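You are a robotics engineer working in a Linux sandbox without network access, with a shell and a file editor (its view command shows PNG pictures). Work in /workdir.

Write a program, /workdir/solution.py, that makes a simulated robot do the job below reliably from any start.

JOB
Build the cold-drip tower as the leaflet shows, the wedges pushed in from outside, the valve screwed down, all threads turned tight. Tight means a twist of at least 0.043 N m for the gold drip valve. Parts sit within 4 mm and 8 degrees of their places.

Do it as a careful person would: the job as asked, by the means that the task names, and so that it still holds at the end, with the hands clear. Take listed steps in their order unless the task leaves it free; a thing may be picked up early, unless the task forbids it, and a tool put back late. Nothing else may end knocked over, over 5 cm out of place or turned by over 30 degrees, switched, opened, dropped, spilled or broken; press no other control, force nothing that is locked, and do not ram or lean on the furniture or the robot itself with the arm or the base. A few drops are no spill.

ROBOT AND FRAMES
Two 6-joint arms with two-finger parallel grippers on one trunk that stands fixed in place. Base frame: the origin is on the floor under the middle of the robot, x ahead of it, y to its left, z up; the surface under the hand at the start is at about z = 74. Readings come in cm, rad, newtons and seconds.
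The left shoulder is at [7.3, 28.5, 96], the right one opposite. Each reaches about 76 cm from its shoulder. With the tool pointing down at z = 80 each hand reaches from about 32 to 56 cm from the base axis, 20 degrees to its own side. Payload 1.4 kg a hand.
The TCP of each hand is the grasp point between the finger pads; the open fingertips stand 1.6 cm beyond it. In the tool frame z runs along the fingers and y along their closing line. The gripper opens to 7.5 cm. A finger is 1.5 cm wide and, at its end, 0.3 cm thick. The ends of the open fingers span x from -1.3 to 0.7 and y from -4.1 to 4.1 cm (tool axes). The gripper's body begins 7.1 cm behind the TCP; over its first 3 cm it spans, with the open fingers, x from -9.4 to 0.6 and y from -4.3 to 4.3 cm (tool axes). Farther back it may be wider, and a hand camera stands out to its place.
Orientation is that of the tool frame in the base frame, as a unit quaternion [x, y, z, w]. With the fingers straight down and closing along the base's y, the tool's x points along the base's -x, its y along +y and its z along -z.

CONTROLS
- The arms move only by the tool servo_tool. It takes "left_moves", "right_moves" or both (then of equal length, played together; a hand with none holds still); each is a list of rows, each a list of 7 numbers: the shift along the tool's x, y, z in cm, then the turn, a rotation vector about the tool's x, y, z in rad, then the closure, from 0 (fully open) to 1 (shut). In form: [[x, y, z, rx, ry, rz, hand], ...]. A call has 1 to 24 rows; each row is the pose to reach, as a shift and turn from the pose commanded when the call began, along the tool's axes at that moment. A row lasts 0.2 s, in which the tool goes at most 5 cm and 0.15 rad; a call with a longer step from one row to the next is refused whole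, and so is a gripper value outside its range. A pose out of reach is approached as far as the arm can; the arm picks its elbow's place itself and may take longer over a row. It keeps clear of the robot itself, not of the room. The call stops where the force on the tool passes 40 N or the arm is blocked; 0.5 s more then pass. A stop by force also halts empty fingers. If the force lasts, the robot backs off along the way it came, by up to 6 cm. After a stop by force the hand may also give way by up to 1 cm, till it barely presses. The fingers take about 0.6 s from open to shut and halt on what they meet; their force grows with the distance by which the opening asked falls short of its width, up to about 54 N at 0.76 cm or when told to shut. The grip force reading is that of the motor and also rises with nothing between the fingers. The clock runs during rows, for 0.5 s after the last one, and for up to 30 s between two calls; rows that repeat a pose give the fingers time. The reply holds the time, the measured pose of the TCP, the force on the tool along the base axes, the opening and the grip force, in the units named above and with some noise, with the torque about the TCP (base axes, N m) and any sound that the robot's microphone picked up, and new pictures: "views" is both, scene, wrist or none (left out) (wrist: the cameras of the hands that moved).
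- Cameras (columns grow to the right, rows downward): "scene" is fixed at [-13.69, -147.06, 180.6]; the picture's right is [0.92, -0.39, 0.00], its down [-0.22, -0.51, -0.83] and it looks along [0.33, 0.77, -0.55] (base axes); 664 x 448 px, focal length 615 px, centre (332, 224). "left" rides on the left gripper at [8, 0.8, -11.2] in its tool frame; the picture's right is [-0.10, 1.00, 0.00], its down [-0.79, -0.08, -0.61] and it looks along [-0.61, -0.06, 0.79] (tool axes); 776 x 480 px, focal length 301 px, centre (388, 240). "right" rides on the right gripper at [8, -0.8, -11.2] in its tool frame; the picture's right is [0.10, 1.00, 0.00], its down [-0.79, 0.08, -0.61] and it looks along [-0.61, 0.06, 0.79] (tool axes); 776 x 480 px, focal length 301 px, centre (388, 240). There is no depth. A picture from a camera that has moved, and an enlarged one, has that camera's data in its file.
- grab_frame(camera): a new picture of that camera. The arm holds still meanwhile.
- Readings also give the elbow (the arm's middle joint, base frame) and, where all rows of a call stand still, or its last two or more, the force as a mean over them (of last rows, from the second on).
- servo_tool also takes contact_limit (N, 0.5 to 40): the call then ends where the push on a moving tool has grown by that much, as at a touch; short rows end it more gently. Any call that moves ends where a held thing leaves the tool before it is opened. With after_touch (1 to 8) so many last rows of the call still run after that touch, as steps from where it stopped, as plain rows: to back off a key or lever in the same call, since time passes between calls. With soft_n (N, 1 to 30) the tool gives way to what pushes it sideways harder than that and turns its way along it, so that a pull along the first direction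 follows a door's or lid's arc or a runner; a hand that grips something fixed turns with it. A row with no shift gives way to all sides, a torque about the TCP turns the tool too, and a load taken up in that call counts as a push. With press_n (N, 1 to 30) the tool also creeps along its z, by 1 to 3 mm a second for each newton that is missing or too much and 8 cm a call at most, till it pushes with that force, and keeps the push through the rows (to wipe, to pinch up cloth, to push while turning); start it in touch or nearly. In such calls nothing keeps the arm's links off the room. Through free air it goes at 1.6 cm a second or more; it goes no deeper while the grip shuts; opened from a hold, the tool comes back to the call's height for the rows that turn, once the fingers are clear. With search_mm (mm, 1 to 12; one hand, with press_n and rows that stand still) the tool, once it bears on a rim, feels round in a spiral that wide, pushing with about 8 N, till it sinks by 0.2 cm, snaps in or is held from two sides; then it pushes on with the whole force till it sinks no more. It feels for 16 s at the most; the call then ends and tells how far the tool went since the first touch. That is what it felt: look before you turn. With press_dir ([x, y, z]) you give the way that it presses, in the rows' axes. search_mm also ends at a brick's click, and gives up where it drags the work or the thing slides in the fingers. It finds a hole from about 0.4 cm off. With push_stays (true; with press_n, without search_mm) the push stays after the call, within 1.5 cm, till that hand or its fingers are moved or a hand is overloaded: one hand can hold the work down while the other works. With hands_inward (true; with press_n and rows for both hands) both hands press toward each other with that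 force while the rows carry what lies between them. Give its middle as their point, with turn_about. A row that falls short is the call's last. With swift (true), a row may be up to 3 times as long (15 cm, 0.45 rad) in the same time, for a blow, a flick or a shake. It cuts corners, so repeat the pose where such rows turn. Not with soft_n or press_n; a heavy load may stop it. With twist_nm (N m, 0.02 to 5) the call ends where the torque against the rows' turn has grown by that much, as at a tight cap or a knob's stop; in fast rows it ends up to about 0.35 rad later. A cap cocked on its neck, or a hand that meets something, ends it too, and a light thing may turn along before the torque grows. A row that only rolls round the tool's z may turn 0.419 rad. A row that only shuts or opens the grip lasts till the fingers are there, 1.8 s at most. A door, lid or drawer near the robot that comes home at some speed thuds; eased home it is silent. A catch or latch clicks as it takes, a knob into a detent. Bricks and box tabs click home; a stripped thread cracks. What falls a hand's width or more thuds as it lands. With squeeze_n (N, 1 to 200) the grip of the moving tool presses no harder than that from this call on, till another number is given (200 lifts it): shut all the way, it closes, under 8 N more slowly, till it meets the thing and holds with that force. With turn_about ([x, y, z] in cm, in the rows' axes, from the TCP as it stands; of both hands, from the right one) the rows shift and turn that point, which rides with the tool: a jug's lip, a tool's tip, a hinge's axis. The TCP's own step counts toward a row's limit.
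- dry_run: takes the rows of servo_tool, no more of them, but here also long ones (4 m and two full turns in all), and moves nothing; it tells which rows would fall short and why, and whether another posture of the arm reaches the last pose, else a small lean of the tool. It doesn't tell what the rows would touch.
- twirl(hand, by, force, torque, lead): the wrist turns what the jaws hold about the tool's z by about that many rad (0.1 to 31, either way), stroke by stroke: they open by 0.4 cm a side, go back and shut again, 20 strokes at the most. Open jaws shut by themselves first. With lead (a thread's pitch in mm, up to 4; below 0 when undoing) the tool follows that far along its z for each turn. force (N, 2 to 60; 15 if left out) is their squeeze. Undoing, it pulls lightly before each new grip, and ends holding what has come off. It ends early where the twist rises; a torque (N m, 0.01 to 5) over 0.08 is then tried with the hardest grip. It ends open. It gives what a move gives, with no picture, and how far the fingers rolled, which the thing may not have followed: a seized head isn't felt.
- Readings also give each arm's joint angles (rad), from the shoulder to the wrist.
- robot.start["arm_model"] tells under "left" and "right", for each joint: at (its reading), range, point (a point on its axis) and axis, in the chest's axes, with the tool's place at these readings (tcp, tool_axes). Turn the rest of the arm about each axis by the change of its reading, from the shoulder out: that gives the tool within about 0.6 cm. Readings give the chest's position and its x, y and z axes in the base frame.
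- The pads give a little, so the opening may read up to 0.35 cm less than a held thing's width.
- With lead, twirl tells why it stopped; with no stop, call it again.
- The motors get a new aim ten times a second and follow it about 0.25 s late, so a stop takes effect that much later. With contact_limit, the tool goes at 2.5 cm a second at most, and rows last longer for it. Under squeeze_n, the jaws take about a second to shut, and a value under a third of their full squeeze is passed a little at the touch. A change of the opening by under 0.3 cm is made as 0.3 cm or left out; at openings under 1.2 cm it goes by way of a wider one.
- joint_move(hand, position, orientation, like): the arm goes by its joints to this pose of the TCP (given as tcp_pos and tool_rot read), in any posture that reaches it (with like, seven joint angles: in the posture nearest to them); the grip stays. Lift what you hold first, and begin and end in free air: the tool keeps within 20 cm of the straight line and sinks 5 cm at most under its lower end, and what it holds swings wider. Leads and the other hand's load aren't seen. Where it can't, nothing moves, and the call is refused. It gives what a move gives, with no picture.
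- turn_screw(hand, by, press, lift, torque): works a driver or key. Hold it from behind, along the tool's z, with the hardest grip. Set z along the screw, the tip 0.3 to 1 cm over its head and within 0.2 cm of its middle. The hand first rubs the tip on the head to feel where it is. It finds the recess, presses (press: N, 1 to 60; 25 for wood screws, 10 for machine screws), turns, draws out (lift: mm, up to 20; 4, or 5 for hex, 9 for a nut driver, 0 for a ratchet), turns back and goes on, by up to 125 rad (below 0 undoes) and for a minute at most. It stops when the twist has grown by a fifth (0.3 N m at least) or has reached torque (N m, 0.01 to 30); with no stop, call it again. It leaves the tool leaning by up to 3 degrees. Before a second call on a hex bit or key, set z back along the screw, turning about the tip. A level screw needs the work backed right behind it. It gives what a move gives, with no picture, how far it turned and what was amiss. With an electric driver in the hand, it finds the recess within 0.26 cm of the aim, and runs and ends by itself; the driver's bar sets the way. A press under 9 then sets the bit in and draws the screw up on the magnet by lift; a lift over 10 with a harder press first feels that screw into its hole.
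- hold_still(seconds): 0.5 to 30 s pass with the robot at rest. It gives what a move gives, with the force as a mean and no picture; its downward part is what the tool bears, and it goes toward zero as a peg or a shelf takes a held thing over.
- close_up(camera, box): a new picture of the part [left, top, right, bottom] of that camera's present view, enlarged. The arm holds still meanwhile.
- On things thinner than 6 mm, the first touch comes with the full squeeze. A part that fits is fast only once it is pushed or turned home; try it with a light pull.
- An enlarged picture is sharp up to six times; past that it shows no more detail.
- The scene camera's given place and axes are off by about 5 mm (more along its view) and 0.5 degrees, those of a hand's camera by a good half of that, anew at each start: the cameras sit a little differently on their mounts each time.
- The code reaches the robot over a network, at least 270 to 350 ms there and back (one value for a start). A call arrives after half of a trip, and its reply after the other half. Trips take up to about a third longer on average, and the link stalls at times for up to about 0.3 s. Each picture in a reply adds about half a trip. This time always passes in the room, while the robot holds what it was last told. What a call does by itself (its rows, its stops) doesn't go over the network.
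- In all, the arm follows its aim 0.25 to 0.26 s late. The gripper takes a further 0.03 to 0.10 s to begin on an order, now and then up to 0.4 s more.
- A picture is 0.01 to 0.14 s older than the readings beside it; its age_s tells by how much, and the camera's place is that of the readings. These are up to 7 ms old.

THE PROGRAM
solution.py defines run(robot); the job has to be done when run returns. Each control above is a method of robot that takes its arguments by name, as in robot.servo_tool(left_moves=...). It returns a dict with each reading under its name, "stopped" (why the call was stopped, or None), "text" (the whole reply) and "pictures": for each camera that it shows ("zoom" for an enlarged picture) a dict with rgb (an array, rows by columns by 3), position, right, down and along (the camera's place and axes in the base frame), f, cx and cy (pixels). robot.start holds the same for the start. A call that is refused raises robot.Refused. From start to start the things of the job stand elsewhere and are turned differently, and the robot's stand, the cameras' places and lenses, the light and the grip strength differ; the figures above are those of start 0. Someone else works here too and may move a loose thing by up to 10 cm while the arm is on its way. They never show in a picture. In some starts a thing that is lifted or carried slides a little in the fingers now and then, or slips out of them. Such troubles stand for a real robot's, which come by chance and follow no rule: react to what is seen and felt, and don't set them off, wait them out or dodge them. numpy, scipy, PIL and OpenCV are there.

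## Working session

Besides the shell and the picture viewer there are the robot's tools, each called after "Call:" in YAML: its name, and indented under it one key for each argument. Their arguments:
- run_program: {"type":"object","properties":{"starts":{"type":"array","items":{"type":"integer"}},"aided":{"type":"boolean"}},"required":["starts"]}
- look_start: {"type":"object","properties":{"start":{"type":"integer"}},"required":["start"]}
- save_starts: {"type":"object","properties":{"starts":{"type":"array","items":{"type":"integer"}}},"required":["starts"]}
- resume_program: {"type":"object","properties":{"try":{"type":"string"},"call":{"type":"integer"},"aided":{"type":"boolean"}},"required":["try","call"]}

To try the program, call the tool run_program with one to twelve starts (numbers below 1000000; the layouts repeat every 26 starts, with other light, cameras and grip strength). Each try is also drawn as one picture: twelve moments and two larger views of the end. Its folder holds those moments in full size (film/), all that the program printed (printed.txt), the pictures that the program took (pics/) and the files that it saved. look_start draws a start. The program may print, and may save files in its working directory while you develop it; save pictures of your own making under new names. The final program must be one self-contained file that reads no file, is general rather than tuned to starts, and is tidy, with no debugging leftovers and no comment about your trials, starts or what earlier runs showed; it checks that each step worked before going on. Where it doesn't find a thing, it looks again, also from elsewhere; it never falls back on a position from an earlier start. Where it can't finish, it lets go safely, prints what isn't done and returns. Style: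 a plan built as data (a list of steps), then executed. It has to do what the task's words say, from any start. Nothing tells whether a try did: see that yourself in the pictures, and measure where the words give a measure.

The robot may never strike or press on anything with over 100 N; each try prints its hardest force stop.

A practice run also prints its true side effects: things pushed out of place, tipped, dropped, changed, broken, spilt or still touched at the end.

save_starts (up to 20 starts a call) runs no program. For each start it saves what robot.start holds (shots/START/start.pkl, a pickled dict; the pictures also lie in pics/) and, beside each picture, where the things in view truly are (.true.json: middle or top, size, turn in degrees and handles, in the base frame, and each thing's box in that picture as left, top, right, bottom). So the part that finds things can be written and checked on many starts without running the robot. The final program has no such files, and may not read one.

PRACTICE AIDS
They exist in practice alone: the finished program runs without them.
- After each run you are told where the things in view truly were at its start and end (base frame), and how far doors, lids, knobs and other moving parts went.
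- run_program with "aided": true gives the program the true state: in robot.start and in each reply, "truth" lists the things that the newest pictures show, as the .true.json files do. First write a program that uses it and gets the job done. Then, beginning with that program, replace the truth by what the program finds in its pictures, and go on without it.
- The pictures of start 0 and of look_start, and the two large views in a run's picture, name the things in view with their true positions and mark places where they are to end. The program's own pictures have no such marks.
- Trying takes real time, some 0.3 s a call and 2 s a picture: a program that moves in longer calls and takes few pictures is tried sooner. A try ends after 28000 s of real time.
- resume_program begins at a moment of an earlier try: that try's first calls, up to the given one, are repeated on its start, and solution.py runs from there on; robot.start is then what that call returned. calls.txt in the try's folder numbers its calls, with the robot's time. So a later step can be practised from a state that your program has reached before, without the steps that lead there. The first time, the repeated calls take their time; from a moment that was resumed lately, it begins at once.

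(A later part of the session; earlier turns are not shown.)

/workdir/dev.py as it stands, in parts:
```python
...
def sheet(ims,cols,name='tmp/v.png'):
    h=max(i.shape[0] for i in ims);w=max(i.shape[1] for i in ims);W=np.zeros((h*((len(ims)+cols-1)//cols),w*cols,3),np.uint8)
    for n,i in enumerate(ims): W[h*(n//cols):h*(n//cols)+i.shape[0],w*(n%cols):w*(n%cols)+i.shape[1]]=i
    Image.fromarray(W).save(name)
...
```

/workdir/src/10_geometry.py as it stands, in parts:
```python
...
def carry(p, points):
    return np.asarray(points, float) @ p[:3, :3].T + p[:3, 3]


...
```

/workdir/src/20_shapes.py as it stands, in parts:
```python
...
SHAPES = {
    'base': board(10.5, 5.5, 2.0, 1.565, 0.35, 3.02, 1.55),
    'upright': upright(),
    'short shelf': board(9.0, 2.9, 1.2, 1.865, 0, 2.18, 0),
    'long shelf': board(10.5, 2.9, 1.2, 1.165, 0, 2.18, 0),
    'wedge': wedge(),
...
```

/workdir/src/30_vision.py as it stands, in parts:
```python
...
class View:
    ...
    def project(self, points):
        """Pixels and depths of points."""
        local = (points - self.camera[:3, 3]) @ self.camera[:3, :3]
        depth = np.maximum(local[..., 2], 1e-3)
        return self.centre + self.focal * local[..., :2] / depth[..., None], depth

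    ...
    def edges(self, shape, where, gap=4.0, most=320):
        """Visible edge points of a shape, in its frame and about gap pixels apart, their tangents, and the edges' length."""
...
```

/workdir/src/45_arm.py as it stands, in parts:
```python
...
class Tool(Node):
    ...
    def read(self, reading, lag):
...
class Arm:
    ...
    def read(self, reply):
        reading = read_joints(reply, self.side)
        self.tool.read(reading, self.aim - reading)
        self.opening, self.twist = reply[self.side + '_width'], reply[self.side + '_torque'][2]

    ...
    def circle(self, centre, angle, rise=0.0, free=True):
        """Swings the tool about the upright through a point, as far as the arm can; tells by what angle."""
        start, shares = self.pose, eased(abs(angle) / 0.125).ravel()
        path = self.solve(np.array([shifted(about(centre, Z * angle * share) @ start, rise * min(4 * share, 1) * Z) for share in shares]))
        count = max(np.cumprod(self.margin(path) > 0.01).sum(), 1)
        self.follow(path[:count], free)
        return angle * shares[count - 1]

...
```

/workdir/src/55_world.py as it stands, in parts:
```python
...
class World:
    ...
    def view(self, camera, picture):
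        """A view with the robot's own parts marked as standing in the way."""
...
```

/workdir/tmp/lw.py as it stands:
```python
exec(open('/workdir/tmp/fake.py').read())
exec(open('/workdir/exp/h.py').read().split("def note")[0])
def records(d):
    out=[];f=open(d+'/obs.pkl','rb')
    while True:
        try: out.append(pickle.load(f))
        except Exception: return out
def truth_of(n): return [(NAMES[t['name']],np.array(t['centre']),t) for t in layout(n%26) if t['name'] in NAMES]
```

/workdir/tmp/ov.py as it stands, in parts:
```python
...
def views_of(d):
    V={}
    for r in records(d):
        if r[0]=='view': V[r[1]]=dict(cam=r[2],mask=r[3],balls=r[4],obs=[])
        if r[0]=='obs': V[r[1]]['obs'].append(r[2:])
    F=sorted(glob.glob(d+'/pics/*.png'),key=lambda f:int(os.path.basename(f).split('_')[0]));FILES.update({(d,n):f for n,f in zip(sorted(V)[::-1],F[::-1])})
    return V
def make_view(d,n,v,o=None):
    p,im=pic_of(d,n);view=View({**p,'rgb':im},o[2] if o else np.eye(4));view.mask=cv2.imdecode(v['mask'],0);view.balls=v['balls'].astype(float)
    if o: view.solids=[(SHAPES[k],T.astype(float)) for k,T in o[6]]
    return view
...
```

```bash
cd /workdir && cat src/65_handling.py
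```

```text
# ---------------------------------------------------------------- picking and placing

def obstacles(world, *without):
    return {thing: thing.pose for thing in world.things if thing not in without}


def clear_of(arm, space, tool, directions, least=0.0):
    """The nearest pose that is well clear of everything, by the roomiest straight way from a tool pose along one of some directions."""
    distances, best = np.arange(0, 16.1, 1.0), (-np.inf, tool)
    for rank, direction in enumerate(directions):
        tools = np.array([shifted(tool, distance * direction) for distance in distances])
        joints = arm.solve(tools)
        margin, room = arm.margin(joints), space.clearance(np.nan_to_num(joints))
        fine = np.cumprod((margin > min(0.02, margin[0] - 0.01)) & (room > min(room[0], 0.6) - 0.2))
        risk = np.cumsum(0.5 * np.exp(-np.maximum(room, 0) / 0.45) * (distances > 0))
        merit = np.minimum(room, 2.5) - risk - 0.02 * distances - 0.3 * np.maximum(least - distances, 0) - 0.25 * min(rank, 2)
        merit -= 99 * (1 - fine) + 2 * (room < 1)
        best = max(best, (merit.max(), tools[merit.argmax()]), key=lambda option: option[0])
    return best[1]


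def level_ways(tool):
    """Level directions, square and oblique to the fingers' closing line."""
    return [turn(Z * angle) @ unit(tool[:3, 1] * (1, 1, 0)) for angle in np.arange(8) * np.pi / 4]


def back_away(arm, least=0.0):
    """Draws a hand, with what it holds, straight back from what is near it."""
    for directions, distance in (([Z] if arm.held else [-arm.pose[:3, 2]], least), ([Z, -arm.pose[:3, 2], *level_ways(arm.pose)], 0)):
        goal = clear_of(arm, space_for(arm), arm.pose, directions, distance)
        if np.linalg.norm(difference(goal, arm.pose)) > 0.5:
            arm.glide(goal, 5.0, free=False)


def take_bearings(arm, besides=()):
    arm.world.landmarks(arm.world.picture(arm.camera), besides=besides)


def sight(world, camera, thing):
    """Finds a thing near its believed place; a loose thing that is not there is forgotten."""
    if not world.follow(world.picture(camera, thing.surroundings()), thing, (1.5, 4, 9)):
        if thing not in world.placed.values():
            world.forget(thing)
        raise Trouble(f'the {thing.kind} is not where it was')


def find_tower(world):
    """Makes sure that the tower stands where it is believed to."""
    base = world.placed['base']
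    before, cameras = base.pose, [world.left.camera, world.right.camera, world.scene]
    if not any(world.follow(world.picture(camera, base.surroundings(8)), base, (1, 5, 25)) for camera in cameras):
        raise Trouble('the tower is not to be seen')
    if np.linalg.norm(difference(base.pose, before) * (1, 1, 1, 10, 10, 10)) > 1:
        raise Trouble('the tower has moved')


def steer(arm, frame, goal, look, weights, tries, free=True):
    """Moves an arm until a frame that rides on it is at a goal, and looks after each move; tells whether it got there."""
    for _ in range(tries):
        error = difference(goal(), frame.pose)
        if np.abs(weights @ error).max() > 5 and np.linalg.norm(error * (1, 1, 1, 10, 10, 10)) > 0.7:
            arm.glide(goal() @ inverse(frame.pose) @ arm.pose, 3.0, free)
        else:
            arm.trim(error, frame.pose[:3, 3], weights, free)
        look()
        if np.abs(weights @ difference(goal(), frame.pose)).max() < 1:
            return True
    return False


def tolerances(across, along, lean, yaw, way=Z):
    """Weights that bring an error of a pose below one where it is within these bounds."""
    return block_diag(np.eye(3) / across + np.outer(way, way) * (1 / along - 1 / across), np.diag([1 / lean, 1 / lean, 1 / yaw]))


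def reach_for(arm, thing, grasp, opening):
    """Brings the open fingers around a thing."""
    world, tool = arm.world, thing.pose @ grasp.tool
    make_room(arm, arm.solve(tool))
    arm.grip(opening)
    travel(arm, arm.solve(clear_of(arm, space_for(arm), tool, [-tool[:3, 2]], least=8.0)))
    take_bearings(arm, [thing])
    sight(world, arm.camera, thing)
    for distance, across, tries in ((STANDOFF, 0.5, 1), (2.2, 0.25, 3), (0.0, 0.16, 4)):
        if distance < np.linalg.norm(difference(thing.pose @ grasp.tool, arm.pose)[:3]) - 1 or not distance:
            steer(arm, arm.tool, lambda: backed(thing.pose @ grasp.tool, distance), lambda: sight(world, arm.camera, thing),
                  tolerances(across, across, 0.03, 0.03), tries)
    if np.linalg.norm(difference(thing.pose @ grasp.tool, arm.pose)[:3]) > 0.5:
        raise Trouble(f'the fingers do not get to the {thing.kind}')


def close_on(arm, thing, grasp, squeeze):
    arm.grip(0.0, squeeze)
    if abs(arm.opening + 0.1 - grasp.width) > 0.5:
        arm.grip(opening_for(grasp))
        thing.loosen(doubt(0.5, 0.05))
        raise Trouble(f'the fingers missed the {thing.kind}')


def pick(thing, move):
    """Takes a thing and lifts it clear."""
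    arm, grasp = move.arm, move.grasp
    thing.local = thing.local @ move.turn
    reach_for(arm, thing, grasp, opening_for(grasp))
    close_on(arm, thing, grasp, SQUEEZES.get(thing.kind, 25))
    thing.attach(arm.tool)
    thing.local = shifted(thing.local, -(thing.local @ grasp.tool)[1, 3] * Y)
    thing.loosen(doubt(0.1, 0.02, pivot=arm.pose[:3, 3] - thing.pose[:3, 3]))
    arm.held, arm.hold = thing, grasp
    arm.glide(shifted(arm.pose, 3 * Z), 3.0, free=False)
    back_away(arm)
    see_held(arm)


def may_have_slid(arm):
    arm.held.loosen(doubt(0.025, 0.004, pivot=arm.pose[:3, 3] - arm.held.pose[:3, 3]))


def see_held(arm):
    """Measures how a thing sits in the fingers."""
    may_have_slid(arm)
    arm.world.follow(arm.world.picture(arm.camera, arm.held.corners), arm.held)


def vantages(arm, focus):
    """Postures, and their camera poses, from which a point shows clear of the fingers."""
    joints = np.random.default_rng(1).uniform((-1.9, -0.8, -1.0, -2.6, -1.3, -1.9), (1.9, 1.6, 1.35, -0.2, 1.3, 1.9), (30000, 6))
    joints[0] = arm.joints
    cameras = arm.tool.outer @ chain(joints)[:, 6] @ arm.camera.local
    rays = focus - cameras[:, :3, 3]
    right, down, ahead = (rays[:, None] @ cameras[:, :3, :3])[:, 0].T
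    distance = np.linalg.norm(rays, axis=1)
    dip = -rays[:, 2] / distance
    usable = (distance > 17) & (distance < 48) & (dip > 0.14) & (dip < 0.75) & (np.abs(right) < ahead - 6) & (down > 5 - 0.78 * ahead)
    usable &= (down < -0.15 * ahead - 3) | (down < 0.1 * ahead) & (np.abs(right) > 0.35 * ahead + 5)
    return joints[usable], cameras[usable]


def promise(view, shape, where, foci):
    """The information about a shape's pose, about the middle of some points, that close pictures of these would give."""
    points, tangents, length = view.edges(shape, where, gap=2.0, most=120)
    near = cdist(carry(where, points), foci).min(1) < 6
    if near.sum() < 4:
        return np.zeros((6, 6))
    slope = view.normals(shape, where, points[near], tangents[near])[2]
    slope[:, 3:6] += cross(where[:3, 3] - foci.mean(0), slope[:, :3])
    blur = 0.15 + 0.025 * view.focal / np.linalg.norm(foci.mean(0) - view.camera[:3, 3])
    return size_aside(slope.T @ slope * min(length / len(points), 25 / near.sum()) / blur ** 2)


def watch_from_aside(arm, foci, part, entry, supports, postures):
    """Takes an arm's camera to where it best measures a part, at an entry pose, against its supports.

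    The other arm is going to pass the postures.  Tells whether there is such a place."""
    world, busy, focus = arm.world, arm.world.other(arm), foci.mean(0)
    joints, cameras = vantages(arm, focus)
    centres, radii = busy.balls(postures[-1])
    ray = unit(focus - carry(busy.tool.outer @ chain(postures[-1])[0, 6], busy.camera.local[:3, 3]))
    rays = focus - cameras[:, :3, 3]
    merits = (np.linalg.norm(cross(ray, unit(rays) * (1, 1, 0)), axis=1) + 0.5) / np.sqrt(np.linalg.norm(rays, axis=1))
    merits *= np.exp(-0.06 * np.abs(joints - arm.joints).sum(1)) * (space_for(arm).clearance(joints, 4.0) > 3.5)
    known = np.linalg.inv(9 * part.doubt_from(supports[0], part.pose[:3, 3]) + doubt(0.1, 0.01))
    poses, options = {**obstacles(world), part: entry}, []
    for i in itertools.islice((i for i in np.argsort(-merits) if merits[i] and apart(arm, joints[i], busy, postures) > 7), 50):
        view = View(arm.camera.lens, cameras[i])
        view.balls, promises = np.column_stack([centres[0], np.maximum(radii, 0.3)]), []
        for thing in (part, *supports):
            view.solids = [(other.shape, where) for other, where in poses.items() if other is not thing]
            promises.append(promise(view, thing.shape, poses[thing], foci))
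        own, place = promises[0], sum(promises[1:]) + np.linalg.inv(doubt(0.3, 0.006))
        left = np.diag(np.linalg.inv(known + own @ np.linalg.solve(own + place, place)))
        options.append((left @ (1, 1, 0.5, 9, 9, 9 * (not part.shape.round)) / np.sqrt(merits[i]), i))
    for _, i in sorted(options)[:3]:
        try:
            travel(arm, joints[i])
            return True
        except Blocked:
            continue
    return False


class Seating:
    """Steers a part, which an arm holds, into a seat."""

    def __init__(self, arm, thing, seat):
        self.arm, self.seat, self.world, self.thing = arm, seat, arm.world, thing
        self.supports = [self.world.placed[name] for name in seat.on]
        self.cameras, self.offset, self.mouth = [arm.camera], np.zeros(3), seat.gates[0][0]

    def goal(self, out, lift=0.0):
        return shifted(seat_pose(self.seat, self.world.poses(), out), self.offset + lift * Z)

    def way(self):
        return self.goal(0)[:3, :3] @ self.seat.way

    def out(self):
        """How far the part still is from home."""
        return (self.thing.pose[:3, 3] - self.goal(0)[:3, 3]) @ self.way()

    def tool_at(self, out, lift=0.0):
        return self.goal(out, lift) @ inverse(self.thing.local)

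    def foci(self, out):
        """Where the part, some way out, meets each of its supports."""
        if self.seat.on == UPRIGHTS:
            return np.array([carry(support.pose @ self.seat.local, out * Z) for support in self.supports])
        return self.goal(out)[None, :3, 3]

    def look(self):
        """Measures the part and its supports in close views from each camera; tells whether the part was seen."""
        if self.arm.held:
            may_have_slid(self.arm)
        for support in self.supports:
            support.loosen(doubt(0.015, 0.0015))
        mouths = self.foci(min(self.out(), self.mouth))
        offset = self.thing.pose[:3, 3] + 1.5 * self.way() - mouths.mean(0)
        reach = np.vstack([np.eye(3), -np.eye(3)]) * (4.5 if self.supports else self.thing.shape.radius + 3)
        supports_seen, part_seen = [], []
        for camera, mouth in itertools.product(self.cameras, mouths):
            view = self.world.picture(camera, np.vstack([mouth + reach, mouth + offset + reach]))
            supports_seen += [self.world.follow(view, support, (1, 3)) for support in self.supports]
            part_seen.append(self.world.follow(view, self.thing))
        if False in supports_seen and True not in supports_seen:
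            find_tower(self.world)
        return True in part_seen

    def call_observer(self, observer, entry, postures):
        """Has a free hand's camera look on while the other arm passes some postures."""
        if watch_from_aside(observer, self.foci(self.mouth), self.thing, entry, self.supports, postures):
            take_bearings(observer, [self.thing])
            self.cameras += [observer.camera] * (observer.camera not in self.cameras)

    def approach(self):
        """Carries the part to near the seat's mouth, where both hands' cameras see it."""
        arm, world, seat, thing = self.arm, self.world, self.seat, self.thing
        hold = arm.hold._replace(tool=inverse(thing.local))
        costs = giving_costs(arm, seat, world.poses(), obstacles(world, thing), [hold])[0]
        if costs.min() > 2 * TOO_COSTLY:
            raise Awkward(f'the {thing.kind} cannot go into its place as it is held')
        thing.local = thing.local @ inverse(turns_of(thing.kind)[costs.argmin()])
        hover = self.tool_at(self.mouth + 0.5, HOVER)
        start = clear_of(arm, Space(arm, obstacles(world, thing), load=load_of(arm)), hover, [Z, self.way(), *level_ways(hover)])
        postures = arm.solve(np.array([start, backed(self.tool_at(seat.short), STANDOFF), self.tool_at(seat.short), self.tool_at(self.mouth)]))
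        postures = postures[np.isfinite(postures).all(1)]
        make_room(arm, postures)
        travel(arm, arm.solve(start))
        see_held(arm)
        take_bearings(arm, [thing])
        self.look()
        if seat.on:
            self.call_observer(world.other(arm), self.goal(self.mouth + 0.3), postures)
            self.look()

    def weights(self, across, along):
        shape = self.thing.shape
        reach = max(shape.high[0], 2.5)
        lean = np.clip(across / max(reach, shape.high[2] / 2), 0.015, 0.05)
        return tolerances(across, along, lean, 0.2 if shape.round else max(across / reach, 0.01), self.way())

    def go(self, out, across, along, tries, free, lift=0.0):
        return steer(self.arm, self.thing, lambda: self.goal(out, lift), self.look, self.weights(across, along), tries, free)

    def drop_through(self, gate, across, end, free):
        """Passes an upright gate by the shoulder alone, from a start on the slanted line along which that moves the part."""
        arm = self.arm
        slant = jacobian(arm.tool.outer @ arm.tool.frames, self.thing.pose[:3, 3])[:, 1]
        weights = self.weights(across, 0.2)
        weights[:, 2] += weights @ (np.eye(6)[2] - slant / slant[2])
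        steer(arm, self.thing, lambda: nudged(self.goal(gate), 0.4 * slant / slant[2]), self.look, weights, 8, free)
        for _ in range(2):
            arm.jog(np.eye(6)[1] * (end - self.out()) / slant[2], free=False)
            self.look()
            if self.out() < end + 0.25:
                return True
        return False

    def slide_through(self, gate, across, end, free):
        """Passes a level gate along the shelf that leads to it."""
        self.go(gate + 0.4, 0.2, 0.25, 3, free, lift=0.45)
        self.go(gate + 0.3, across, 0.2, 6, free=False)
        return self.advance(end, across)

    def advance(self, out, across):
        """Goes on along the way, past guides that may touch; tells whether the part came along."""
        for stage in np.linspace(self.out(), out, 2 + int(abs(self.out() - out) / 3))[1:]:
            for _ in range(3):
                if self.out() > stage + 0.2:
                    self.go(stage, across, 0.1, 1, free=False)
        return self.out() < out + 0.28

    def enter(self):
        """Lines the part up at each gate and moves it through; where it sticks, it draws back and tries a little aside."""
        gates, way = self.seat.gates, self.way()
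        through = self.drop_through if way[2] > 0.9 else self.slide_through
        self.go(self.mouth + 0.5, 0.3, 0.4, 3, free=True, lift=HOVER)
        for (gate, across), end in zip(gates, [later + 0.4 for later, _ in gates[1:]] + [self.seat.short + 0.02]):
            for attempt in range(7):
                self.offset = cross(way, turn(way * attempt * 2.4) @ unit(np.ones(3))) * (across + 0.05) * (attempt > 1)
                if through(gate, across, max(gate - 0.4, end), gate == self.mouth and not attempt) and self.advance(end, 0.15):
                    break
            else:
                raise Trouble(f'the {self.thing.kind} does not go into its place')
        self.offset = np.zeros(3)

    def look_from_aside(self):
        """Takes one hand's camera, and if need be the other's, to where it sees the part; tells whether one did."""
        for arm in (self.arm, self.world.other(self.arm)):
            self.call_observer(arm, self.thing.pose, self.world.other(arm).joints[None])
            if self.look():
                return True
        return False

    def check(self, short):
        """Makes sure that the part, once let go, sits in its seat or no more than some way short of it."""
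        world, thing = self.world, self.thing
        if not (self.look() or self.supports and self.look_from_aside()):
            if thing not in world.placed.values():
                world.forget(thing)
            raise Trouble(f'the {thing.kind} is not to be seen in its place')
        error = difference(self.goal(np.clip(self.out(), 0, short)), thing.pose)
        if self.supports and np.linalg.norm(error[:3]) > 0.35 or np.linalg.norm(error[3:5]) > 6 * DEG:
            raise Trouble(f'the {thing.kind} does not sit in its place')
        if len(self.supports) == 1 and not short:
            firmness = np.linalg.inv(doubt(0.08, 0.01, rise=0.03, yaw=1.0 if thing.shape.round else 0.02))
            slope = thing.slope(thing.pose[:3, 3]) - self.supports[0].slope(thing.pose[:3, 3])
            world.belief.update(slope, firmness, firmness @ error)


def let_go(arm, onto=None):
    thing, arm.held = arm.held, None
    arm.grip(opening_for(arm.hold, letting_go=True))
    thing.attach(onto)
    thing.loosen(doubt(0.12, 0.02))


def place(arm, seat):
    """Puts what an arm holds into a seat and draws the hand back."""
    world, thing, seating = arm.world, arm.held, Seating(arm, arm.held, seat)
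    seating.approach()
    seating.enter()
    let_go(arm, world.placed['base'] if seat.on else None)
    back_away(arm)
    seating.check(1.4 * seat.short)
    if seat.on:
        world.placed[seat.name] = thing
```

```bash
cd /workdir && sed -n 1,400p runs/031_start3/log.txt | grep -n "" | sed -n '1,400p' | awk 'NR>=1' | grep -n "PLACE\|STEP\|PICK\|TROUBLE" | head -30; grep -n "" runs/031_start3/log.txt | sed -n '60,130p' | cut -c1-220
```

```text
1:1:   0    0.0 STEP look over the table
3:3: 128  141.0 STEP choose the site
5:5: 129  166.3 STEP set the base
6:6: 129  166.3 PICK wedge right cost 1.47 tilt 0 [ 26.71 -11.02  74.88]
11:11: 142  192.4 PLACE the table
18:18: 158  217.4 PICK base right cost 0.46 tilt 30 [ 41.71 -13.46  75.  ]
24:24: 175  248.2 PLACE the table
32:32: 193  278.8 STEP first upright
33:33: 193  278.8 PICK upright left cost 0.57 tilt 40 [54.76 17.8  86.31]
39:39: 209  307.0 PLACE first upright
72:72: 335  468.6 TROUBLE the upright does not go into its place
73:73: 338  477.9 PLACE first upright
94:94: 423  577.1 TROUBLE the upright does not go into its place
95:95: 426  586.6 PLACE first upright
123:123: 532  709.2 TROUBLE the upright does not go into its place
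124:124: 535  718.4 PLACE first upright
147:147: 626  823.7 TROUBLE the upright does not go into its place
148:148: 629  833.0 PLACE first upright
173:173: 726  945.4 TROUBLE the upright does not go into its place
175:175: 727  948.0 STEP clear the left hand
176:176: 727  948.0 PLACE the table
183:183: 744  980.1 STEP clear the right hand
60: 293  419.6   steer l upright z2.04 [ 0.6 -1.4  2.9] [-9  3 -4] x1.5 F [4.4, -6.4, 0.6] w 1.15  l:bas97 l:upr100 r:bas89 r:upr79
61: 296  423.1   steer l upright z2.17 [ 0.3 -0.9  1.7] [-7  4 -4] x0.8 F [3.0, -5.0, -1.7] w 1.15  l:bas97 l:upr100 r:bas90 r:upr79
62: 302  430.0   DROP upright False gate 1.6 out 1.67 [-0.2  0.2] r:upr78 l:bas97 l:upr100 r:bas90 r:upr77
63: 305  433.4   steer l upright z2.28 [-0.8  1.   0.4] [-5  6 -6] x1.6 F [4.4, -6.9, 0.9] w 1.15  l:bas97 l:upr100 r:bas89 r:upr80
64: 308  436.9   steer l upright z2.16 [ 0.4 -1.2  1.6] [-8  4 -6] x0.9 F [4.9, -6.5, 1.2] w 1.15  l:bas98 l:upr100 r:bas90 r:upr79
65: 314  443.8   DROP upright False gate 1.6 out 1.67 [ 0.1 -0.7] r:upr77 l:bas98 l:upr100 r:bas90 r:upr78
66: 317  447.3   steer l upright z2.47 [-1.1  1.5 -1.7] [  0   4 -11] x1.1 F [-3.4, 5.8, -3.1] w 1.15  l:bas98 l:upr100 r:bas88 r:upr80
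67: 320  450.8   steer l upright z2.02 [ 1.4 -3.3  2.8] [-12  -1 -11] x3.1 F [-0.3, 0.3, 1.8] w 1.15  l:bas98 l:upr100 r:bas90 r:upr77
68: 323  454.2   steer l upright z2.49 [-0.1  2.3 -2. ] [  2   1 -17] x2.1 F [-2.5, 3.5, -2.7] w 1.15  l:bas98 l:upr100 r:bas88 r:upr78
69: 326  457.8   steer l upright z2.41 [-0.5  1.2 -1.2] [ -2   3 -13] x1.1 F [1.7, -1.0, 3.1] w 1.15  l:bas98 l:upr100 r:bas89 r:upr80
70: 329  461.3   steer l upright z2.27 [ 0.3 -0.2  0.2] [ -6   1 -13] x0.5 F [1.9, -2.6, 3.3] w 1.15  l:bas97 l:upr100 r:bas89 r:upr79
71: 335  468.6   DROP upright False gate 1.6 out 1.49 [0.7 1.1] r:upr75 l:bas98 l:upr100 r:bas90 r:upr86
72: 335  468.6 TROUBLE the upright does not go into its place
73: 338  477.9 PLACE first upright
74: 345  482.5   cams [[22.0, 3.0, 100.0], [13.0, -50.0, 95.0]]
75: 348  487.2   steer l upright z3.71 [ 0.3  1.7 -0.4] [-2  2  1] x0.6 F [3.1, -5.5, 2.1] w 1.15 rac91 l:bas- l:upr100 r:bas86 r:upr87 l:bas98 l:upr100 r:bas88 r:upr84
76: 351  490.9   steer l upright z2.26 [1.3 0.1 1.2] [-2  0  4] x1.6 F [2.2, -7.0, 1.2] w 1.15  l:bas97 l:upr100 r:bas90 r:upr80
77: 354  494.3   steer l upright z2.21 [ 0.1 -0.4  1.7] [-2  6 10] x0.9 F [2.1, -5.7, -1.5] w 1.15  l:bas98 l:upr100 r:bas90 r:upr81
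78: 360  501.3   DROP upright False gate 1.6 out 1.67 [-0.4  0.8] r:upr80 l:bas98 l:upr100 r:bas89 r:upr78
79: 363  504.9   steer l upright z2.38 [-0.3  0.7 -0. ] [1 9 9] x0.9 F [2.3, -4.7, -0.6] w 1.15  l:bas98 l:upr100 r:bas90 r:upr81
80: 369  512.2   DROP upright False gate 1.6 out 1.67 [-0.5  1.1] r:upr78 l:bas98 l:upr100 r:bas90 r:upr79
81: 372  515.7   steer l upright z2.41 [-0.2  0.1 -0.5] [ 0 14 14] x0.9 F [3.4, -6.9, 0.7] w 1.15  l:bas98 l:upr100 r:bas88 r:upr80
82: 378  523.0   DROP upright False gate 1.6 out 1.68 [-0.1  0.1] r:upr80 l:bas97 l:upr100 r:bas90 r:upr78
83: 381  526.5   steer l upright z2.24 [ 0.8 -0.8  1.2] [-1  3  3] x0.7 F [2.0, -3.1, -1.9] w 1.15  l:bas98 l:upr100 r:bas89 r:upr79
84: 387  533.7   DROP upright False gate 1.6 out 1.68 [0.3 0.1] r:upr78 l:bas98 l:upr100 r:bas90 r:upr79
85: 390  537.3   steer l upright z2.49 [-0.9  1.  -1.4] [ 2 13 12] x0.8 F [-1.1, 0.5, -5.1] w 1.15  l:bas98 l:upr100 r:bas90 r:upr81
86: 396  544.6   DROP upright False gate 1.6 out 1.67 [-0.7  1.2] r:upr78 l:bas97 l:upr100 r:bas90 r:upr78
87: 399  548.4   steer l upright z2.22 [ 1.6 -1.5  1.2] [-4  6  7] x1.9 F [4.5, -6.9, 0.0] w 1.15  l:bas98 l:upr100 r:bas88 r:upr80
88: 402  551.9   steer l upright z2.31 [ 0.3 -0.8  0.3] [-3 10 11] x0.9 F [0.2, -1.4, -4.1] w 1.15  l:bas98 l:upr100 r:bas89 r:upr80
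89: 408  559.4   DROP upright False gate 1.6 out 1.68 [ 0.1 -0.1] r:upr79 l:bas98 l:upr100 r:bas90 r:upr80
90: 411  562.8   steer l upright z2.47 [-0.3  1.9 -1.4] [3 6 1] x1.9 F [-2.0, 3.8, -2.2] w 1.15  l:bas98 l:upr100 r:bas89 r:upr79
91: 414  566.3   steer l upright z2.06 [ 1.3 -2.7  2.6] [-9  4  4] x2.3 F [0.9, -2.7, 1.1] w 1.15  l:bas99 l:upr100 r:bas88 r:upr80
92: 417  569.8   steer l upright z2.34 [-0.2  0.3 -0.1] [-2  7  4] x0.5 F [-2.8, 4.8, -2.6] w 1.15  l:bas97 l:upr100 r:bas89 r:upr78
93: 423  577.1   DROP upright False gate 1.6 out 1.47 [0.5 1.3] r:upr78 l:bas98 l:upr100 r:bas90 r:upr80
94: 423  577.1 TROUBLE the upright does not go into its place
95: 426  586.6 PLACE first upright
96: 433  591.1   cams [[22.0, 4.0, 100.0], [13.0, -50.0, 95.0]]
97: 436  595.9   steer l upright z3.45 [ 2.4 -2.6  2.1] [-4  0 -4] x0.9 F [4.6, -6.5, 0.7] w 1.15 rac91 l:bas- l:upr100 r:bas88 r:upr86 l:bas98 l:upr100 r:bas88 r:upr84
98: 439  599.2   steer l upright z2.39 [-0.8 -1.  -0.3] [ 2  0 -3] x1.6 F [-0.6, -0.5, 3.3] w 1.15  l:bas98 l:upr100 r:bas88 r:upr79
99: 442  602.7   steer l upright z2.39 [ 0.   0.3 -0.2] [  5  -4 -10] x0.4 F [-4.0, 6.6, -1.0] w 1.15  l:bas98 l:upr100 r:bas89 r:upr80
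100: 448  609.9   DROP upright False gate 1.6 out 1.68 [-0.6  1.5] r:upr79 l:bas98 l:upr100 r:bas89 r:upr80
101: 451  613.4   steer l upright z2.45 [-0.2  0.8 -0.9] [  7  -3 -11] x0.6 F [3.6, -7.0, 0.7] w 1.15  l:bas98 l:upr100 r:bas89 r:upr79
102: 457  620.5   DROP upright False gate 1.6 out 1.68 [-0.2  1.1] r:upr79 l:bas98 l:upr100 r:bas90 r:upr79
103: 460  624.0   steer l upright z2.45 [-0.8  1.  -1. ] [ 6  2 -6] x0.9 F [3.7, -6.9, 0.2] w 1.15  l:bas97 l:upr100 r:bas89 r:upr78
104: 466  631.3   DROP upright False gate 1.6 out 1.68 [-0.7  1. ] r:upr78 l:bas98 l:upr100 r:bas90 r:upr77
105: 469  634.9   steer l upright z2.25 [ 0.7 -1.7  1. ] [  3  -7 -14] x1.9 F [3.5, -5.5, 0.7] w 1.15  l:bas98 l:upr100 r:bas90 r:upr80
106: 472  638.3   steer l upright z2.50 [-0.6  1.  -1.6] [  9  -4 -14] x0.8 F [-0.8, 1.6, -4.4] w 1.15  l:bas97 l:upr100 r:bas88 r:upr81
107: 478  645.5   DROP upright False gate 1.6 out 1.47 [0.2 2.3] r:upr72 l:bas98 l:upr100 r:bas90 r:upr80
108: 481  649.1   steer l upright z2.39 [-1.   1.1 -0.5] [7 5 0] x1.3 F [4.2, -6.3, -0.7] w 1.15  l:bas98 l:upr100 r:bas87 r:upr79
109: 484  652.6   steer l upright z2.18 [ 1.8 -3.4  1.5] [-5 -2 -1] x4.0 F [2.3, -3.9, -1.1] w 1.15  l:bas97 l:upr100 r:bas89 r:upr75
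110: 487  656.0   steer l upright z2.31 [ 0.4 -1.2  0.2] [-3 -1 -2] x1.6 F [-5.3, 5.9, -2.2] w 1.15  l:bas97 l:upr100 r:bas89 r:upr79
111: 490  659.6   steer l upright z2.38 [-0.5  1.  -0.5] [ 3  2 -2] x1.1 F [-2.9, 4.6, -1.9] w 1.15  l:bas97 l:upr100 r:bas88 r:upr80
112: 493  663.0   steer l upright z2.20 [ 0.  -0.2  1.3] [ 0  2 -2] x0.6 F [0.7, -0.8, 1.9] w 1.15  l:bas98 l:upr100 r:bas90 r:upr79
113: 499  670.1   DROP upright False gate 1.6 out 1.69 [-0.6  1. ] r:upr77 l:bas97 l:upr100 r:bas90 r:upr78
114: 502  673.7   steer l upright z2.35 [-0.8  0.9 -0.3] [ 3  2 -2] x1.1 F [2.8, -7.1, 0.2] w 1.15  l:bas97 l:upr100 r:bas89 r:upr80
115: 505  677.2   steer l upright z2.15 [ 0.8 -1.9  1.6] [-4  0 -2] x1.8 F [0.7, -3.4, -1.9] w 1.15  l:bas97 l:upr100 r:bas90 r:upr77
116: 508  680.8   steer l upright z2.47 [-0.8  0.7 -1.5] [ 2  2 -2] x0.8 F [-0.3, 0.4, -3.9] w 1.15  l:bas97 l:upr100 r:bas89 r:upr80
117: 514  687.9   DROP upright False gate 1.6 out 1.68 [-0.6  0.7] r:upr78 l:bas98 l:upr100 r:bas89 r:upr78
118: 517  691.4   steer l upright z2.54 [-0.8  2.4 -2.3] [  6  -3 -10] x2.0 F [0.5, 0.2, -5.0] w 1.15  l:bas97 l:upr100 r:bas89 r:upr80
119: 520  694.8   steer l upright z2.18 [ 0.5 -1.7  1.2] [-4 -5 -7] x1.7 F [3.8, -5.7, 1.1] w 1.15  l:bas98 l:upr100 r:bas89 r:upr79
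120: 523  698.2   steer l upright z2.58 [-1.7  2.5 -2.8] [ 5 -1 -7] x1.9 F [-0.4, 2.3, -5.2] w 1.15  l:bas98 l:upr100 r:bas89 r:upr80
121: 526  701.8   steer l upright z2.40 [-0.7  0.6 -1. ] [ 0 -2 -7] x0.7 F [3.3, -6.0, -0.6] w 1.15  l:bas97 l:upr100 r:bas89 r:upr81
122: 532  709.2   DROP upright False gate 1.6 out 1.69 [-0.6  0.4] r:upr80 l:bas97 l:upr100 r:bas89 r:upr80
123: 532  709.2 TROUBLE the upright does not go into its place
124: 535  718.4 PLACE first upright
125: 542  723.0   cams [[22.0, 4.0, 100.0], [14.0, -50.0, 95.0]]
126: 545  727.8   steer l upright z3.83 [-0.2  0.9 -1.9] [ 3 -3  1] x0.5 F [2.2, -6.5, 1.4] w 1.15 :rac91 l:bas- l:upr100 r:bas87 r:upr88 l:bas- l:upr100 r:bas88 r:upr87
127: 548  731.5   steer l upright z2.14 [-0.3 -1.3  2.2] [-4 -1 -4] x1.1 F [0.9, -0.6, 3.1] w 1.15  l:bas97 l:upr100 r:bas89 r:upr78
128: 551  735.0   steer l upright z2.23 [ 0.6 -0.7  1.2] [  1  -5 -10] x0.6 F [4.2, -5.1, -1.3] w 1.15  l:bas98 l:upr100 r:bas89 r:upr80
129: 557  742.3   DROP upright False gate 1.6 out 1.69 [0.3 0.4] r:upr79 l:bas97 l:upr100 r:bas90 r:upr79
130: 560  745.8   steer l upright z2.13 [-0.  -1.5  2.2] [-1 -2 -6] x1.1 F [2.0, -2.9, -2.0] w 1.15  l:bas97 l:upr100 r:bas89 r:upr80
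```

```bash
cd /workdir && cat exp/h.py && cat tmp/ov.py && cat tmp/z1.py && ls runs/031_start3/pics | head -5 && ls runs/031_start3/pics | wc -l
```

```text
# ---- development harness
import pickle,os,time,glob,io,traceback
class _P(pickle.Pickler):
    def persistent_id(s,o):
        if isinstance(o,type) and globals().get(o.__name__) is o: return ('c',o.__name__)
        if isinstance(o,Shape):
            for k,v in SHAPES.items():
                if v is o: return ('s',k)
        if o is _S.get('robot'): return ('r','')
class _U(pickle.Unpickler):
    def persistent_load(s,p): return globals()[p[1]] if p[0]=='c' else SHAPES[p[1]] if p[0]=='s' else _S.get('robot')
_S={'robot':object(),'n':0,'t':0.0,'truth':{}}
def load_world(f):
    w=_U(open(f,'rb')).load()
    for a in w.arms:
        a.__dict__.pop('friction',None)
        if not hasattr(a,'drag'): a.drag=Arm.DRAG.copy()
        a.push=0.0;a.snags=[]
    if not hasattr(w,'span'): w.span=np.percentile([t.middle[1] for t in w.things],(0,100))
    return w
def note(*a):
    if 'log' in _S: print('%4d %6.1f'%(_S['n'],_S['t']),*[np.round(x,2) if isinstance(x,(np.ndarray,float)) else x for x in a],file=_S['log'],flush=True)
def snapshot(world,tag):
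    world.call('hold_still',seconds=0.5);_P(open('w_%04d_%s_%.1f.pkl'%(_S['n'],tag.replace(' ','-'),_S['t']),'wb')).dump(world);note('SNAP',tag,'cpu %.0f'%time.process_time())
def _wrap(owner,name):
    def deco(f):
        old=globals()[name] if owner is None else getattr(owner,name);new=lambda *a,**k:f(old,*a,**k)
        if owner is None: globals()[name]=new
        else: setattr(owner,name,new)
    return deco
@_wrap(World,'call')
def _(old,w,control,**k):
    _S['n']+=1;r=old(w,control,**k);_S['t']=r.get('time',_S['t']);_S['reply']=r if 'left_force' in r else _S.get('reply')
    if 'obs' in _S and 'left_force' in r: pickle.dump(('call',_S['n'],control,{x:y for x,y in k.items() if 'moves' not in x},{x:y for x,y in r.items() if x not in('pictures','text','truth')},[a.aim for a in w.arms],[a.pose for a in w.arms]),_S['obs'])
    if r.get('stopped') or r.get('sound'): note('!!',control,r.get('stopped'),r.get('sound'))
    if r.get('truth') and r.get('pictures'): _S['T']=r['truth']['things'] if isinstance(r['truth'],dict) and 'things' in r['truth'] else r['truth']
    if 'obs' in _S and r.get('truth') and r.get('pictures'): pickle.dump(('truth',_S['n'],r['truth']),_S['obs'])
    return r
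@_wrap(World,'view')
def _(old,w,camera,picture):
    v=old(w,camera,picture);v.n=_S['n']
    if 'obs' in _S: pickle.dump(('view',v.n,camera.name,cv2.imencode('.png',v.mask)[1],v.balls.astype(np.float32)),_S['obs'])
    return v
@_wrap(World,'fit')
def _(old,w,view,shape,where,cov,ignored=None):
    r=old(w,view,shape,where,cov,ignored);_S['fit']=r[0];_S['cov']=cov;return r
@_wrap(World,'observe')
def _(old,w,view,thing,*a,**k):
    b=thing.pose;cam=view.source.pose;sol=[(t.kind,t.pose.astype(np.float32)) for t in w.things if t is not thing];r=old(w,view,thing,*a,**k);f=_S['fit']
    if 'obs' in _S: pickle.dump(('obs',view.n,thing.kind,r,cam,b,tuple(f),_S['cov'],sol),_S['obs']);_S['obs'].flush()
    return r
@_wrap(Trouble,'__init__')
def _(old,e,*a):
    old(e,*a);note('TROUBLE',*a)
@_wrap(None,'carry_out')
def _(old,w,step):
    note('STEP',step.name);r=old(w,step)
    w.dev_done=getattr(w,'dev_done',[])+[step.name]*bool(r);snapshot(w,step.name);return r
def run(robot,_run=run,_World=World):
    global PLAN
    _S.update(robot=robot,log=open('log.txt','w'),obs=open('obs.pkl','wb'),t=robot.start['time']);np.set_printoptions(suppress=True,linewidth=200)
    if 'ONLY' in globals(): PLAN=[s for i,s in enumerate(PLAN) if i in ONLY]
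    if robot.start['time']>0:
        F=glob.glob(os.getcwd()+'/../*_start%s/w_*.pkl'%os.getcwd().split('_start')[1].split('_')[0]);F=[f for f in F if abs(float(f[:-4].split('_')[-1])-robot.start['time'])<0.3 and ('FROM' not in globals() or FROM in f)]
        f=sorted(F)[-1];w=load_world(f);_S['n']=int(os.path.basename(f)[2:6]);note('RESUME',f)
        for a in w.arms: a.read(robot.start)
        PLAN=[s for s in PLAN if s.name not in w.dev_done]
        World.__new__=lambda cls,*a:w;World.__init__=lambda *a:None
    try: _run(robot)
    except Exception:
        note(traceback.format_exc());print("EXC")
@_wrap(None,'steer')
def _(old,arm,frame,goal,look,tol,tries,free=True):
    def look2():
        look();e=difference(goal(),frame.pose);r=_S.get('reply') or {}
        note('  steer',arm.side[0],getattr(frame,'kind','tool'),'z%.2f'%(frame.pose[2,3]-74),np.round(e[:3]*10,1),np.round(e[3:]*1000).astype(int),'x%.1f'%np.abs(tol@e).max(),'F',r.get(arm.side+'_force'),'w',arm.opening,_S.pop('seen',''))
    return old(arm,frame,goal,look2,tol,tries,free)
@_wrap(World,'observe')
def _(old,w,view,thing,*a,**k):
    r=old(w,view,thing,*a,**k);_S['seen']=(_S.get('seen','')+' %s:%s%s'%(view.source.name[0],thing.kind[:3],'-' if r is None else '%d%s'%(_S['fit'].support*100,'' if r else '!')))[-70:];return r
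@_wrap(None,'pick')
def _(old,thing,move):
    note('PICK',thing.kind,move.arm.side,'cost',move.cost,'tilt %.0f'%(np.arccos(-move.grasp.tool[2,2])/DEG),thing.middle);old(thing,move);note('  held',difference(thing.local,inverse(move.grasp.tool))*[10,10,10,1e3,1e3,1e3],'w',move.arm.opening)
@_wrap(Seating,'approach')
def _(old,s):
    note('PLACE',s.seat.name);old(s);note('  cams',[c.pose[:3,3].round().tolist() for c in s.cameras])
@_wrap(Seating,'check')
def _(old,s,short):
    try: old(s,short)
    finally: note('  check',np.round(difference(s.goal(0),s.thing.pose)*[10,10,10,1e3,1e3,1e3],1),_S.pop('seen','')[-30:])
@_wrap(Seating,'drop_through')
def _(old,s,gate,*a):
    r=old(s,gate,*a);note('  DROP',s.seat.kind,r,'gate',gate,'out',s.out(),np.round(difference(s.goal(s.out()),s.thing.pose)[:2]*10,1),_S.pop('seen','')[-40:]);return r
@_wrap(Arm,'circle')
def _(old,a,c,angle,*b,**k):
    p=a.pose;angle=old(a,c,angle,*b,**k);r=_S['reply'];w=a.world;e=difference(a.pose,about(c,Z*angle)@p)
    T={t['name'].split()[-1]:(t['yaw'],t['centre'][2]) for t in _S.get('T',[]) if t['name'] in('gold drip valve','tall blue water glass','round walnut lid')}
    note('  circle %.0f'%(angle/DEG),(e[:3]*10).round(1),(e[3:]*1000).round(),'F',r[a.side+'_force'],r[a.side+'_torque'],'w',a.opening,'out %.3f'%((inverse(w.placed['lid'].pose)@w.placed['valve'].pose)[2,3]+5.18),T if angle<0 else '');return angle
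"""ov.py RUN n1 n2 ... : overlays of the fits made on the pictures of these calls (green seen, red not, yellow out of sight)"""
exec(open('/workdir/tmp/lw.py').read())
FILES={}
def pic_of(d,n):
    F=FILES[d,n];return json.load(open(F[:-3]+'json')),np.array(Image.open(F).convert('RGB'))
def views_of(d):
    V={}
    for r in records(d):
        if r[0]=='view': V[r[1]]=dict(cam=r[2],mask=r[3],balls=r[4],obs=[])
        if r[0]=='obs': V[r[1]]['obs'].append(r[2:])
    F=sorted(glob.glob(d+'/pics/*.png'),key=lambda f:int(os.path.basename(f).split('_')[0]));FILES.update({(d,n):f for n,f in zip(sorted(V)[::-1],F[::-1])})
    return V
def make_view(d,n,v,o=None):
    p,im=pic_of(d,n);view=View({**p,'rgb':im},o[2] if o else np.eye(4));view.mask=cv2.imdecode(v['mask'],0);view.balls=v['balls'].astype(float)
    if o: view.solids=[(SHAPES[k],T.astype(float)) for k,T in o[6]]
    return view
def overlay(d,n,v,width=520):
    view=make_view(d,n,v);im=view.rgb.astype(float);im=(np.clip(im/np.percentile(im,99.5),0,1)**.7*255).astype(np.uint8);s=width/im.shape[1];im=cv2.resize(im,None,fx=s,fy=s,interpolation=cv2.INTER_AREA)
    for o in {o[0]+str(np.round(o[3][:2,3]/3)):o for o in v['obs']}.values():
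        view=make_view(d,n,v,o);T=o[4][0];P=view.project(carry(T,view.edges(SHAPES[o[0]],T,gap=6/s)[0]))[0]
        for u in P: cv2.circle(im,tuple((((u+.5)*s-.5)*16).astype(int).tolist()),12,{True:(0,255,0),False:(255,0,0),None:(255,255,0)}[o[1]],-1,cv2.LINE_AA,4)
    cv2.putText(im,'%d %s '%(n,v['cam'])+' '.join('%s%d'%(o[0][:3],o[4][2]*100) for o in v['obs'][:5]),(3,12),0,.42,(255,255,0),1,cv2.LINE_AA);return im
if __name__=='__main__':
    d=glob.glob('/workdir/runs/*'+sys.argv[1])[0];V=views_of(d);N=[min(V,key=lambda k:abs(k-int(n))) for n in sys.argv[2:]]
    sheet([overlay(d,n,V[n],776 if len(N)<3 else 600 if len(N)<5 else 480) for n in N],2 if len(N)<5 else 3)
"""z1.py RUN kind half n...: crops around a point (thing frame, env P) of a kind, turned upright"""
exec(open('/workdir/tmp/ov.py').read().split("if __name__")[0])
d=glob.glob('/workdir/runs/*'+sys.argv[1])[0];V=views_of(d);kind=sys.argv[2];half=float(sys.argv[3]);ims=[];P=np.array(eval(os.environ.get('P','(0,0,0)')),float)
for n in sys.argv[4:]:
    n=min([k for k in V if any(o[0]==kind for o in V[k]['obs'])],key=lambda k:abs(k-int(n)));o=[o for o in V[n]['obs'] if o[0]==kind][-1];view=make_view(d,n,V[n],o)
    c=carry(o[4][0],P);(u,up),dep=view.project(np.array([c,c+.01*Z]));s=240/(half*view.focal/dep[0]);a=np.degrees(np.arctan2(up[0]-u[0],u[1]-up[1]))
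    M=cv2.getRotationMatrix2D(tuple(u),a,s);M[:,2]+=(240,200)-u;im=cv2.warpAffine(view.rgb,M,(480,400),flags=cv2.INTER_CUBIC).astype(float);im=(np.clip(im/np.percentile(im,97),0,1)**.55*255).astype(np.uint8)
    if os.environ.get('D'):
      for o in {o[0]:o for o in V[n]['obs']}.values():
        w=make_view(d,n,V[n],o);T=o[4][0]
        for q in w.project(carry(T,w.edges(SHAPES[o[0]],T,gap=2,most=900)[0]))[0]: cv2.circle(im,tuple(((M@(*q,1))*16).astype(int).tolist()),12,(0,255,0),-1,cv2.LINE_AA,4)
    cv2.putText(im,'%d %s'%(n,V[n]['cam']),(3,12),0,.45,(255,255,0),1,cv2.LINE_AA);ims.append(im)
sheet(ims,3)
000_left.json
000_left.png
000_right.json
000_right.png
000_scene.json
996
```

```bash
cd /workdir && python3 tmp/ov.py 031_start3 313 314 334 335 2>&1 | tail -3
```

```text
(no output)
```

View /workdir/tmp/v.png

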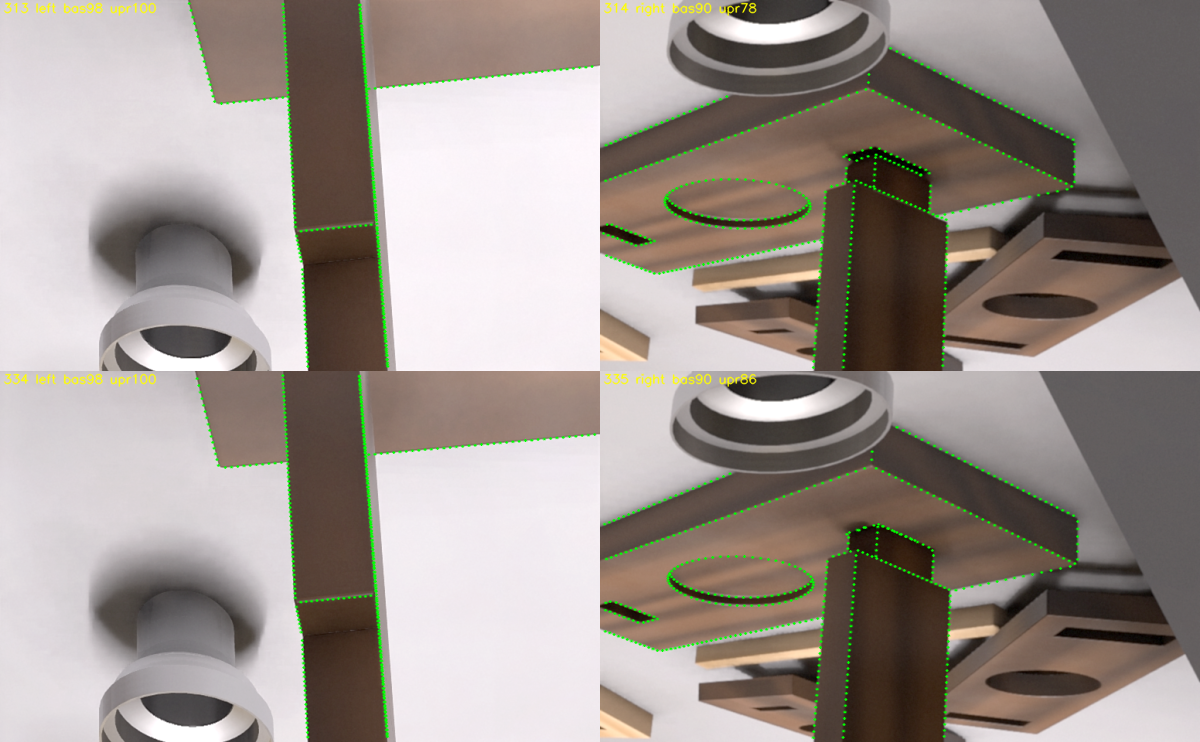

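```bash
cd /workdir && grep -n "upright" src/20_shapes.py src/52_grasps.py | cut -c1-260; grep -n "'base'" src/20_shapes.py | cut -c1-260; cat > tmp/z2.py <<'E'
"""z2.py RUN kind half P n...: crops (plain, dotted) around a point of a kind"""
exec(open('/workdir/tmp/ov.py').read().split("if __name__")[0])
d=glob.glob('/workdir/runs/*'+sys.argv[1])[0];V=views_of(d);kind=sys.argv[2];half=float(sys.argv[3]);ims=[];P=np.array(eval(sys.argv[4]),float)
for n in sys.argv[5:]:
  n=min([k for k in V if any(o[0]==kind for o in V[k]['obs'])],key=lambda k:abs(k-int(n)))
  for D in (0,1):
    o=[o for o in V[n]['obs'] if o[0]==kind][-1];view=make_view(d,n,V[n],o)
    c=carry(o[4][0],P);(u,up),dep=view.project(np.array([c,c+.01*Z]));s=300/(half*view.focal/dep[0]);a=np.degrees(np.arctan2(up[0]-u[0],u[1]-up[1]))
    M=cv2.getRotationMatrix2D(tuple(u),a,s);M[:,2]+=(300,200)-u;im=cv2.warpAffine(view.rgb,M,(600,400),flags=cv2.INTER_CUBIC).astype(float);im=(np.clip(im/np.percentile(im,90),0,1)**.55*255).astype(np.uint8)
    if D:
      for o in {o[0]:o for o in V[n]['obs']}.values():
        w=make_view(d,n,V[n],o);T=o[4][0]
        for q in w.project(carry(T,w.edges(SHAPES[o[0]],T,gap=2,most=900)[0]))[0]: cv2.circle(im,tuple(((M@(*q,1))*16).astype(int).tolist()),14,(0,255,0) if o[0]==kind else (0,255,255),-1,cv2.LINE_AA,4)
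    cv2.putText(im,'%d %s'%(n,V[n]['cam']),(3,12),0,.45,(255,255,0),1,cv2.LINE_AA);ims.append(im)
sheet(ims,2)
E
sed -n 1,140p src/20_shapes.py | grep -n "upright\|base" | head
```

```text
src/20_shapes.py:145:def upright():
src/20_shapes.py:190:    'upright': upright(),
src/52_grasps.py:30:    'upright': [pinch((0, 0, height), 90, tilt, 1.2, tilt / 100)
src/52_grasps.py:49:SQUEEZES = {'base': 60, 'upright': 35, 'short shelf': 45, 'long shelf': 45}
src/52_grasps.py:51:UPRIGHTS = ('first upright', 'second upright')
src/52_grasps.py:151:    Seat('first upright', 'upright', ('base',), pose((-SLOT_AT, 0, 0.4)), ((1.6, 0.07),)),
src/52_grasps.py:152:    Seat('second upright', 'upright', ('base',), pose((SLOT_AT, 0, 0.4)), ((1.6, 0.07),)),
src/52_grasps.py:161:    Seat('first wedge', 'wedge', ('long shelf', 'first upright'), flat_pose(-0.6, 0, 0, 1.28), ((2.4, 0.07),), -X, 1.0),
src/52_grasps.py:162:    Seat('second wedge', 'wedge', ('long shelf', 'second upright'), flat_pose(0.6, 0, np.pi, 1.28), ((2.4, 0.07),), -X, 1.0),
189:    'base': board(10.5, 5.5, 2.0, 1.565, 0.35, 3.02, 1.55),
```

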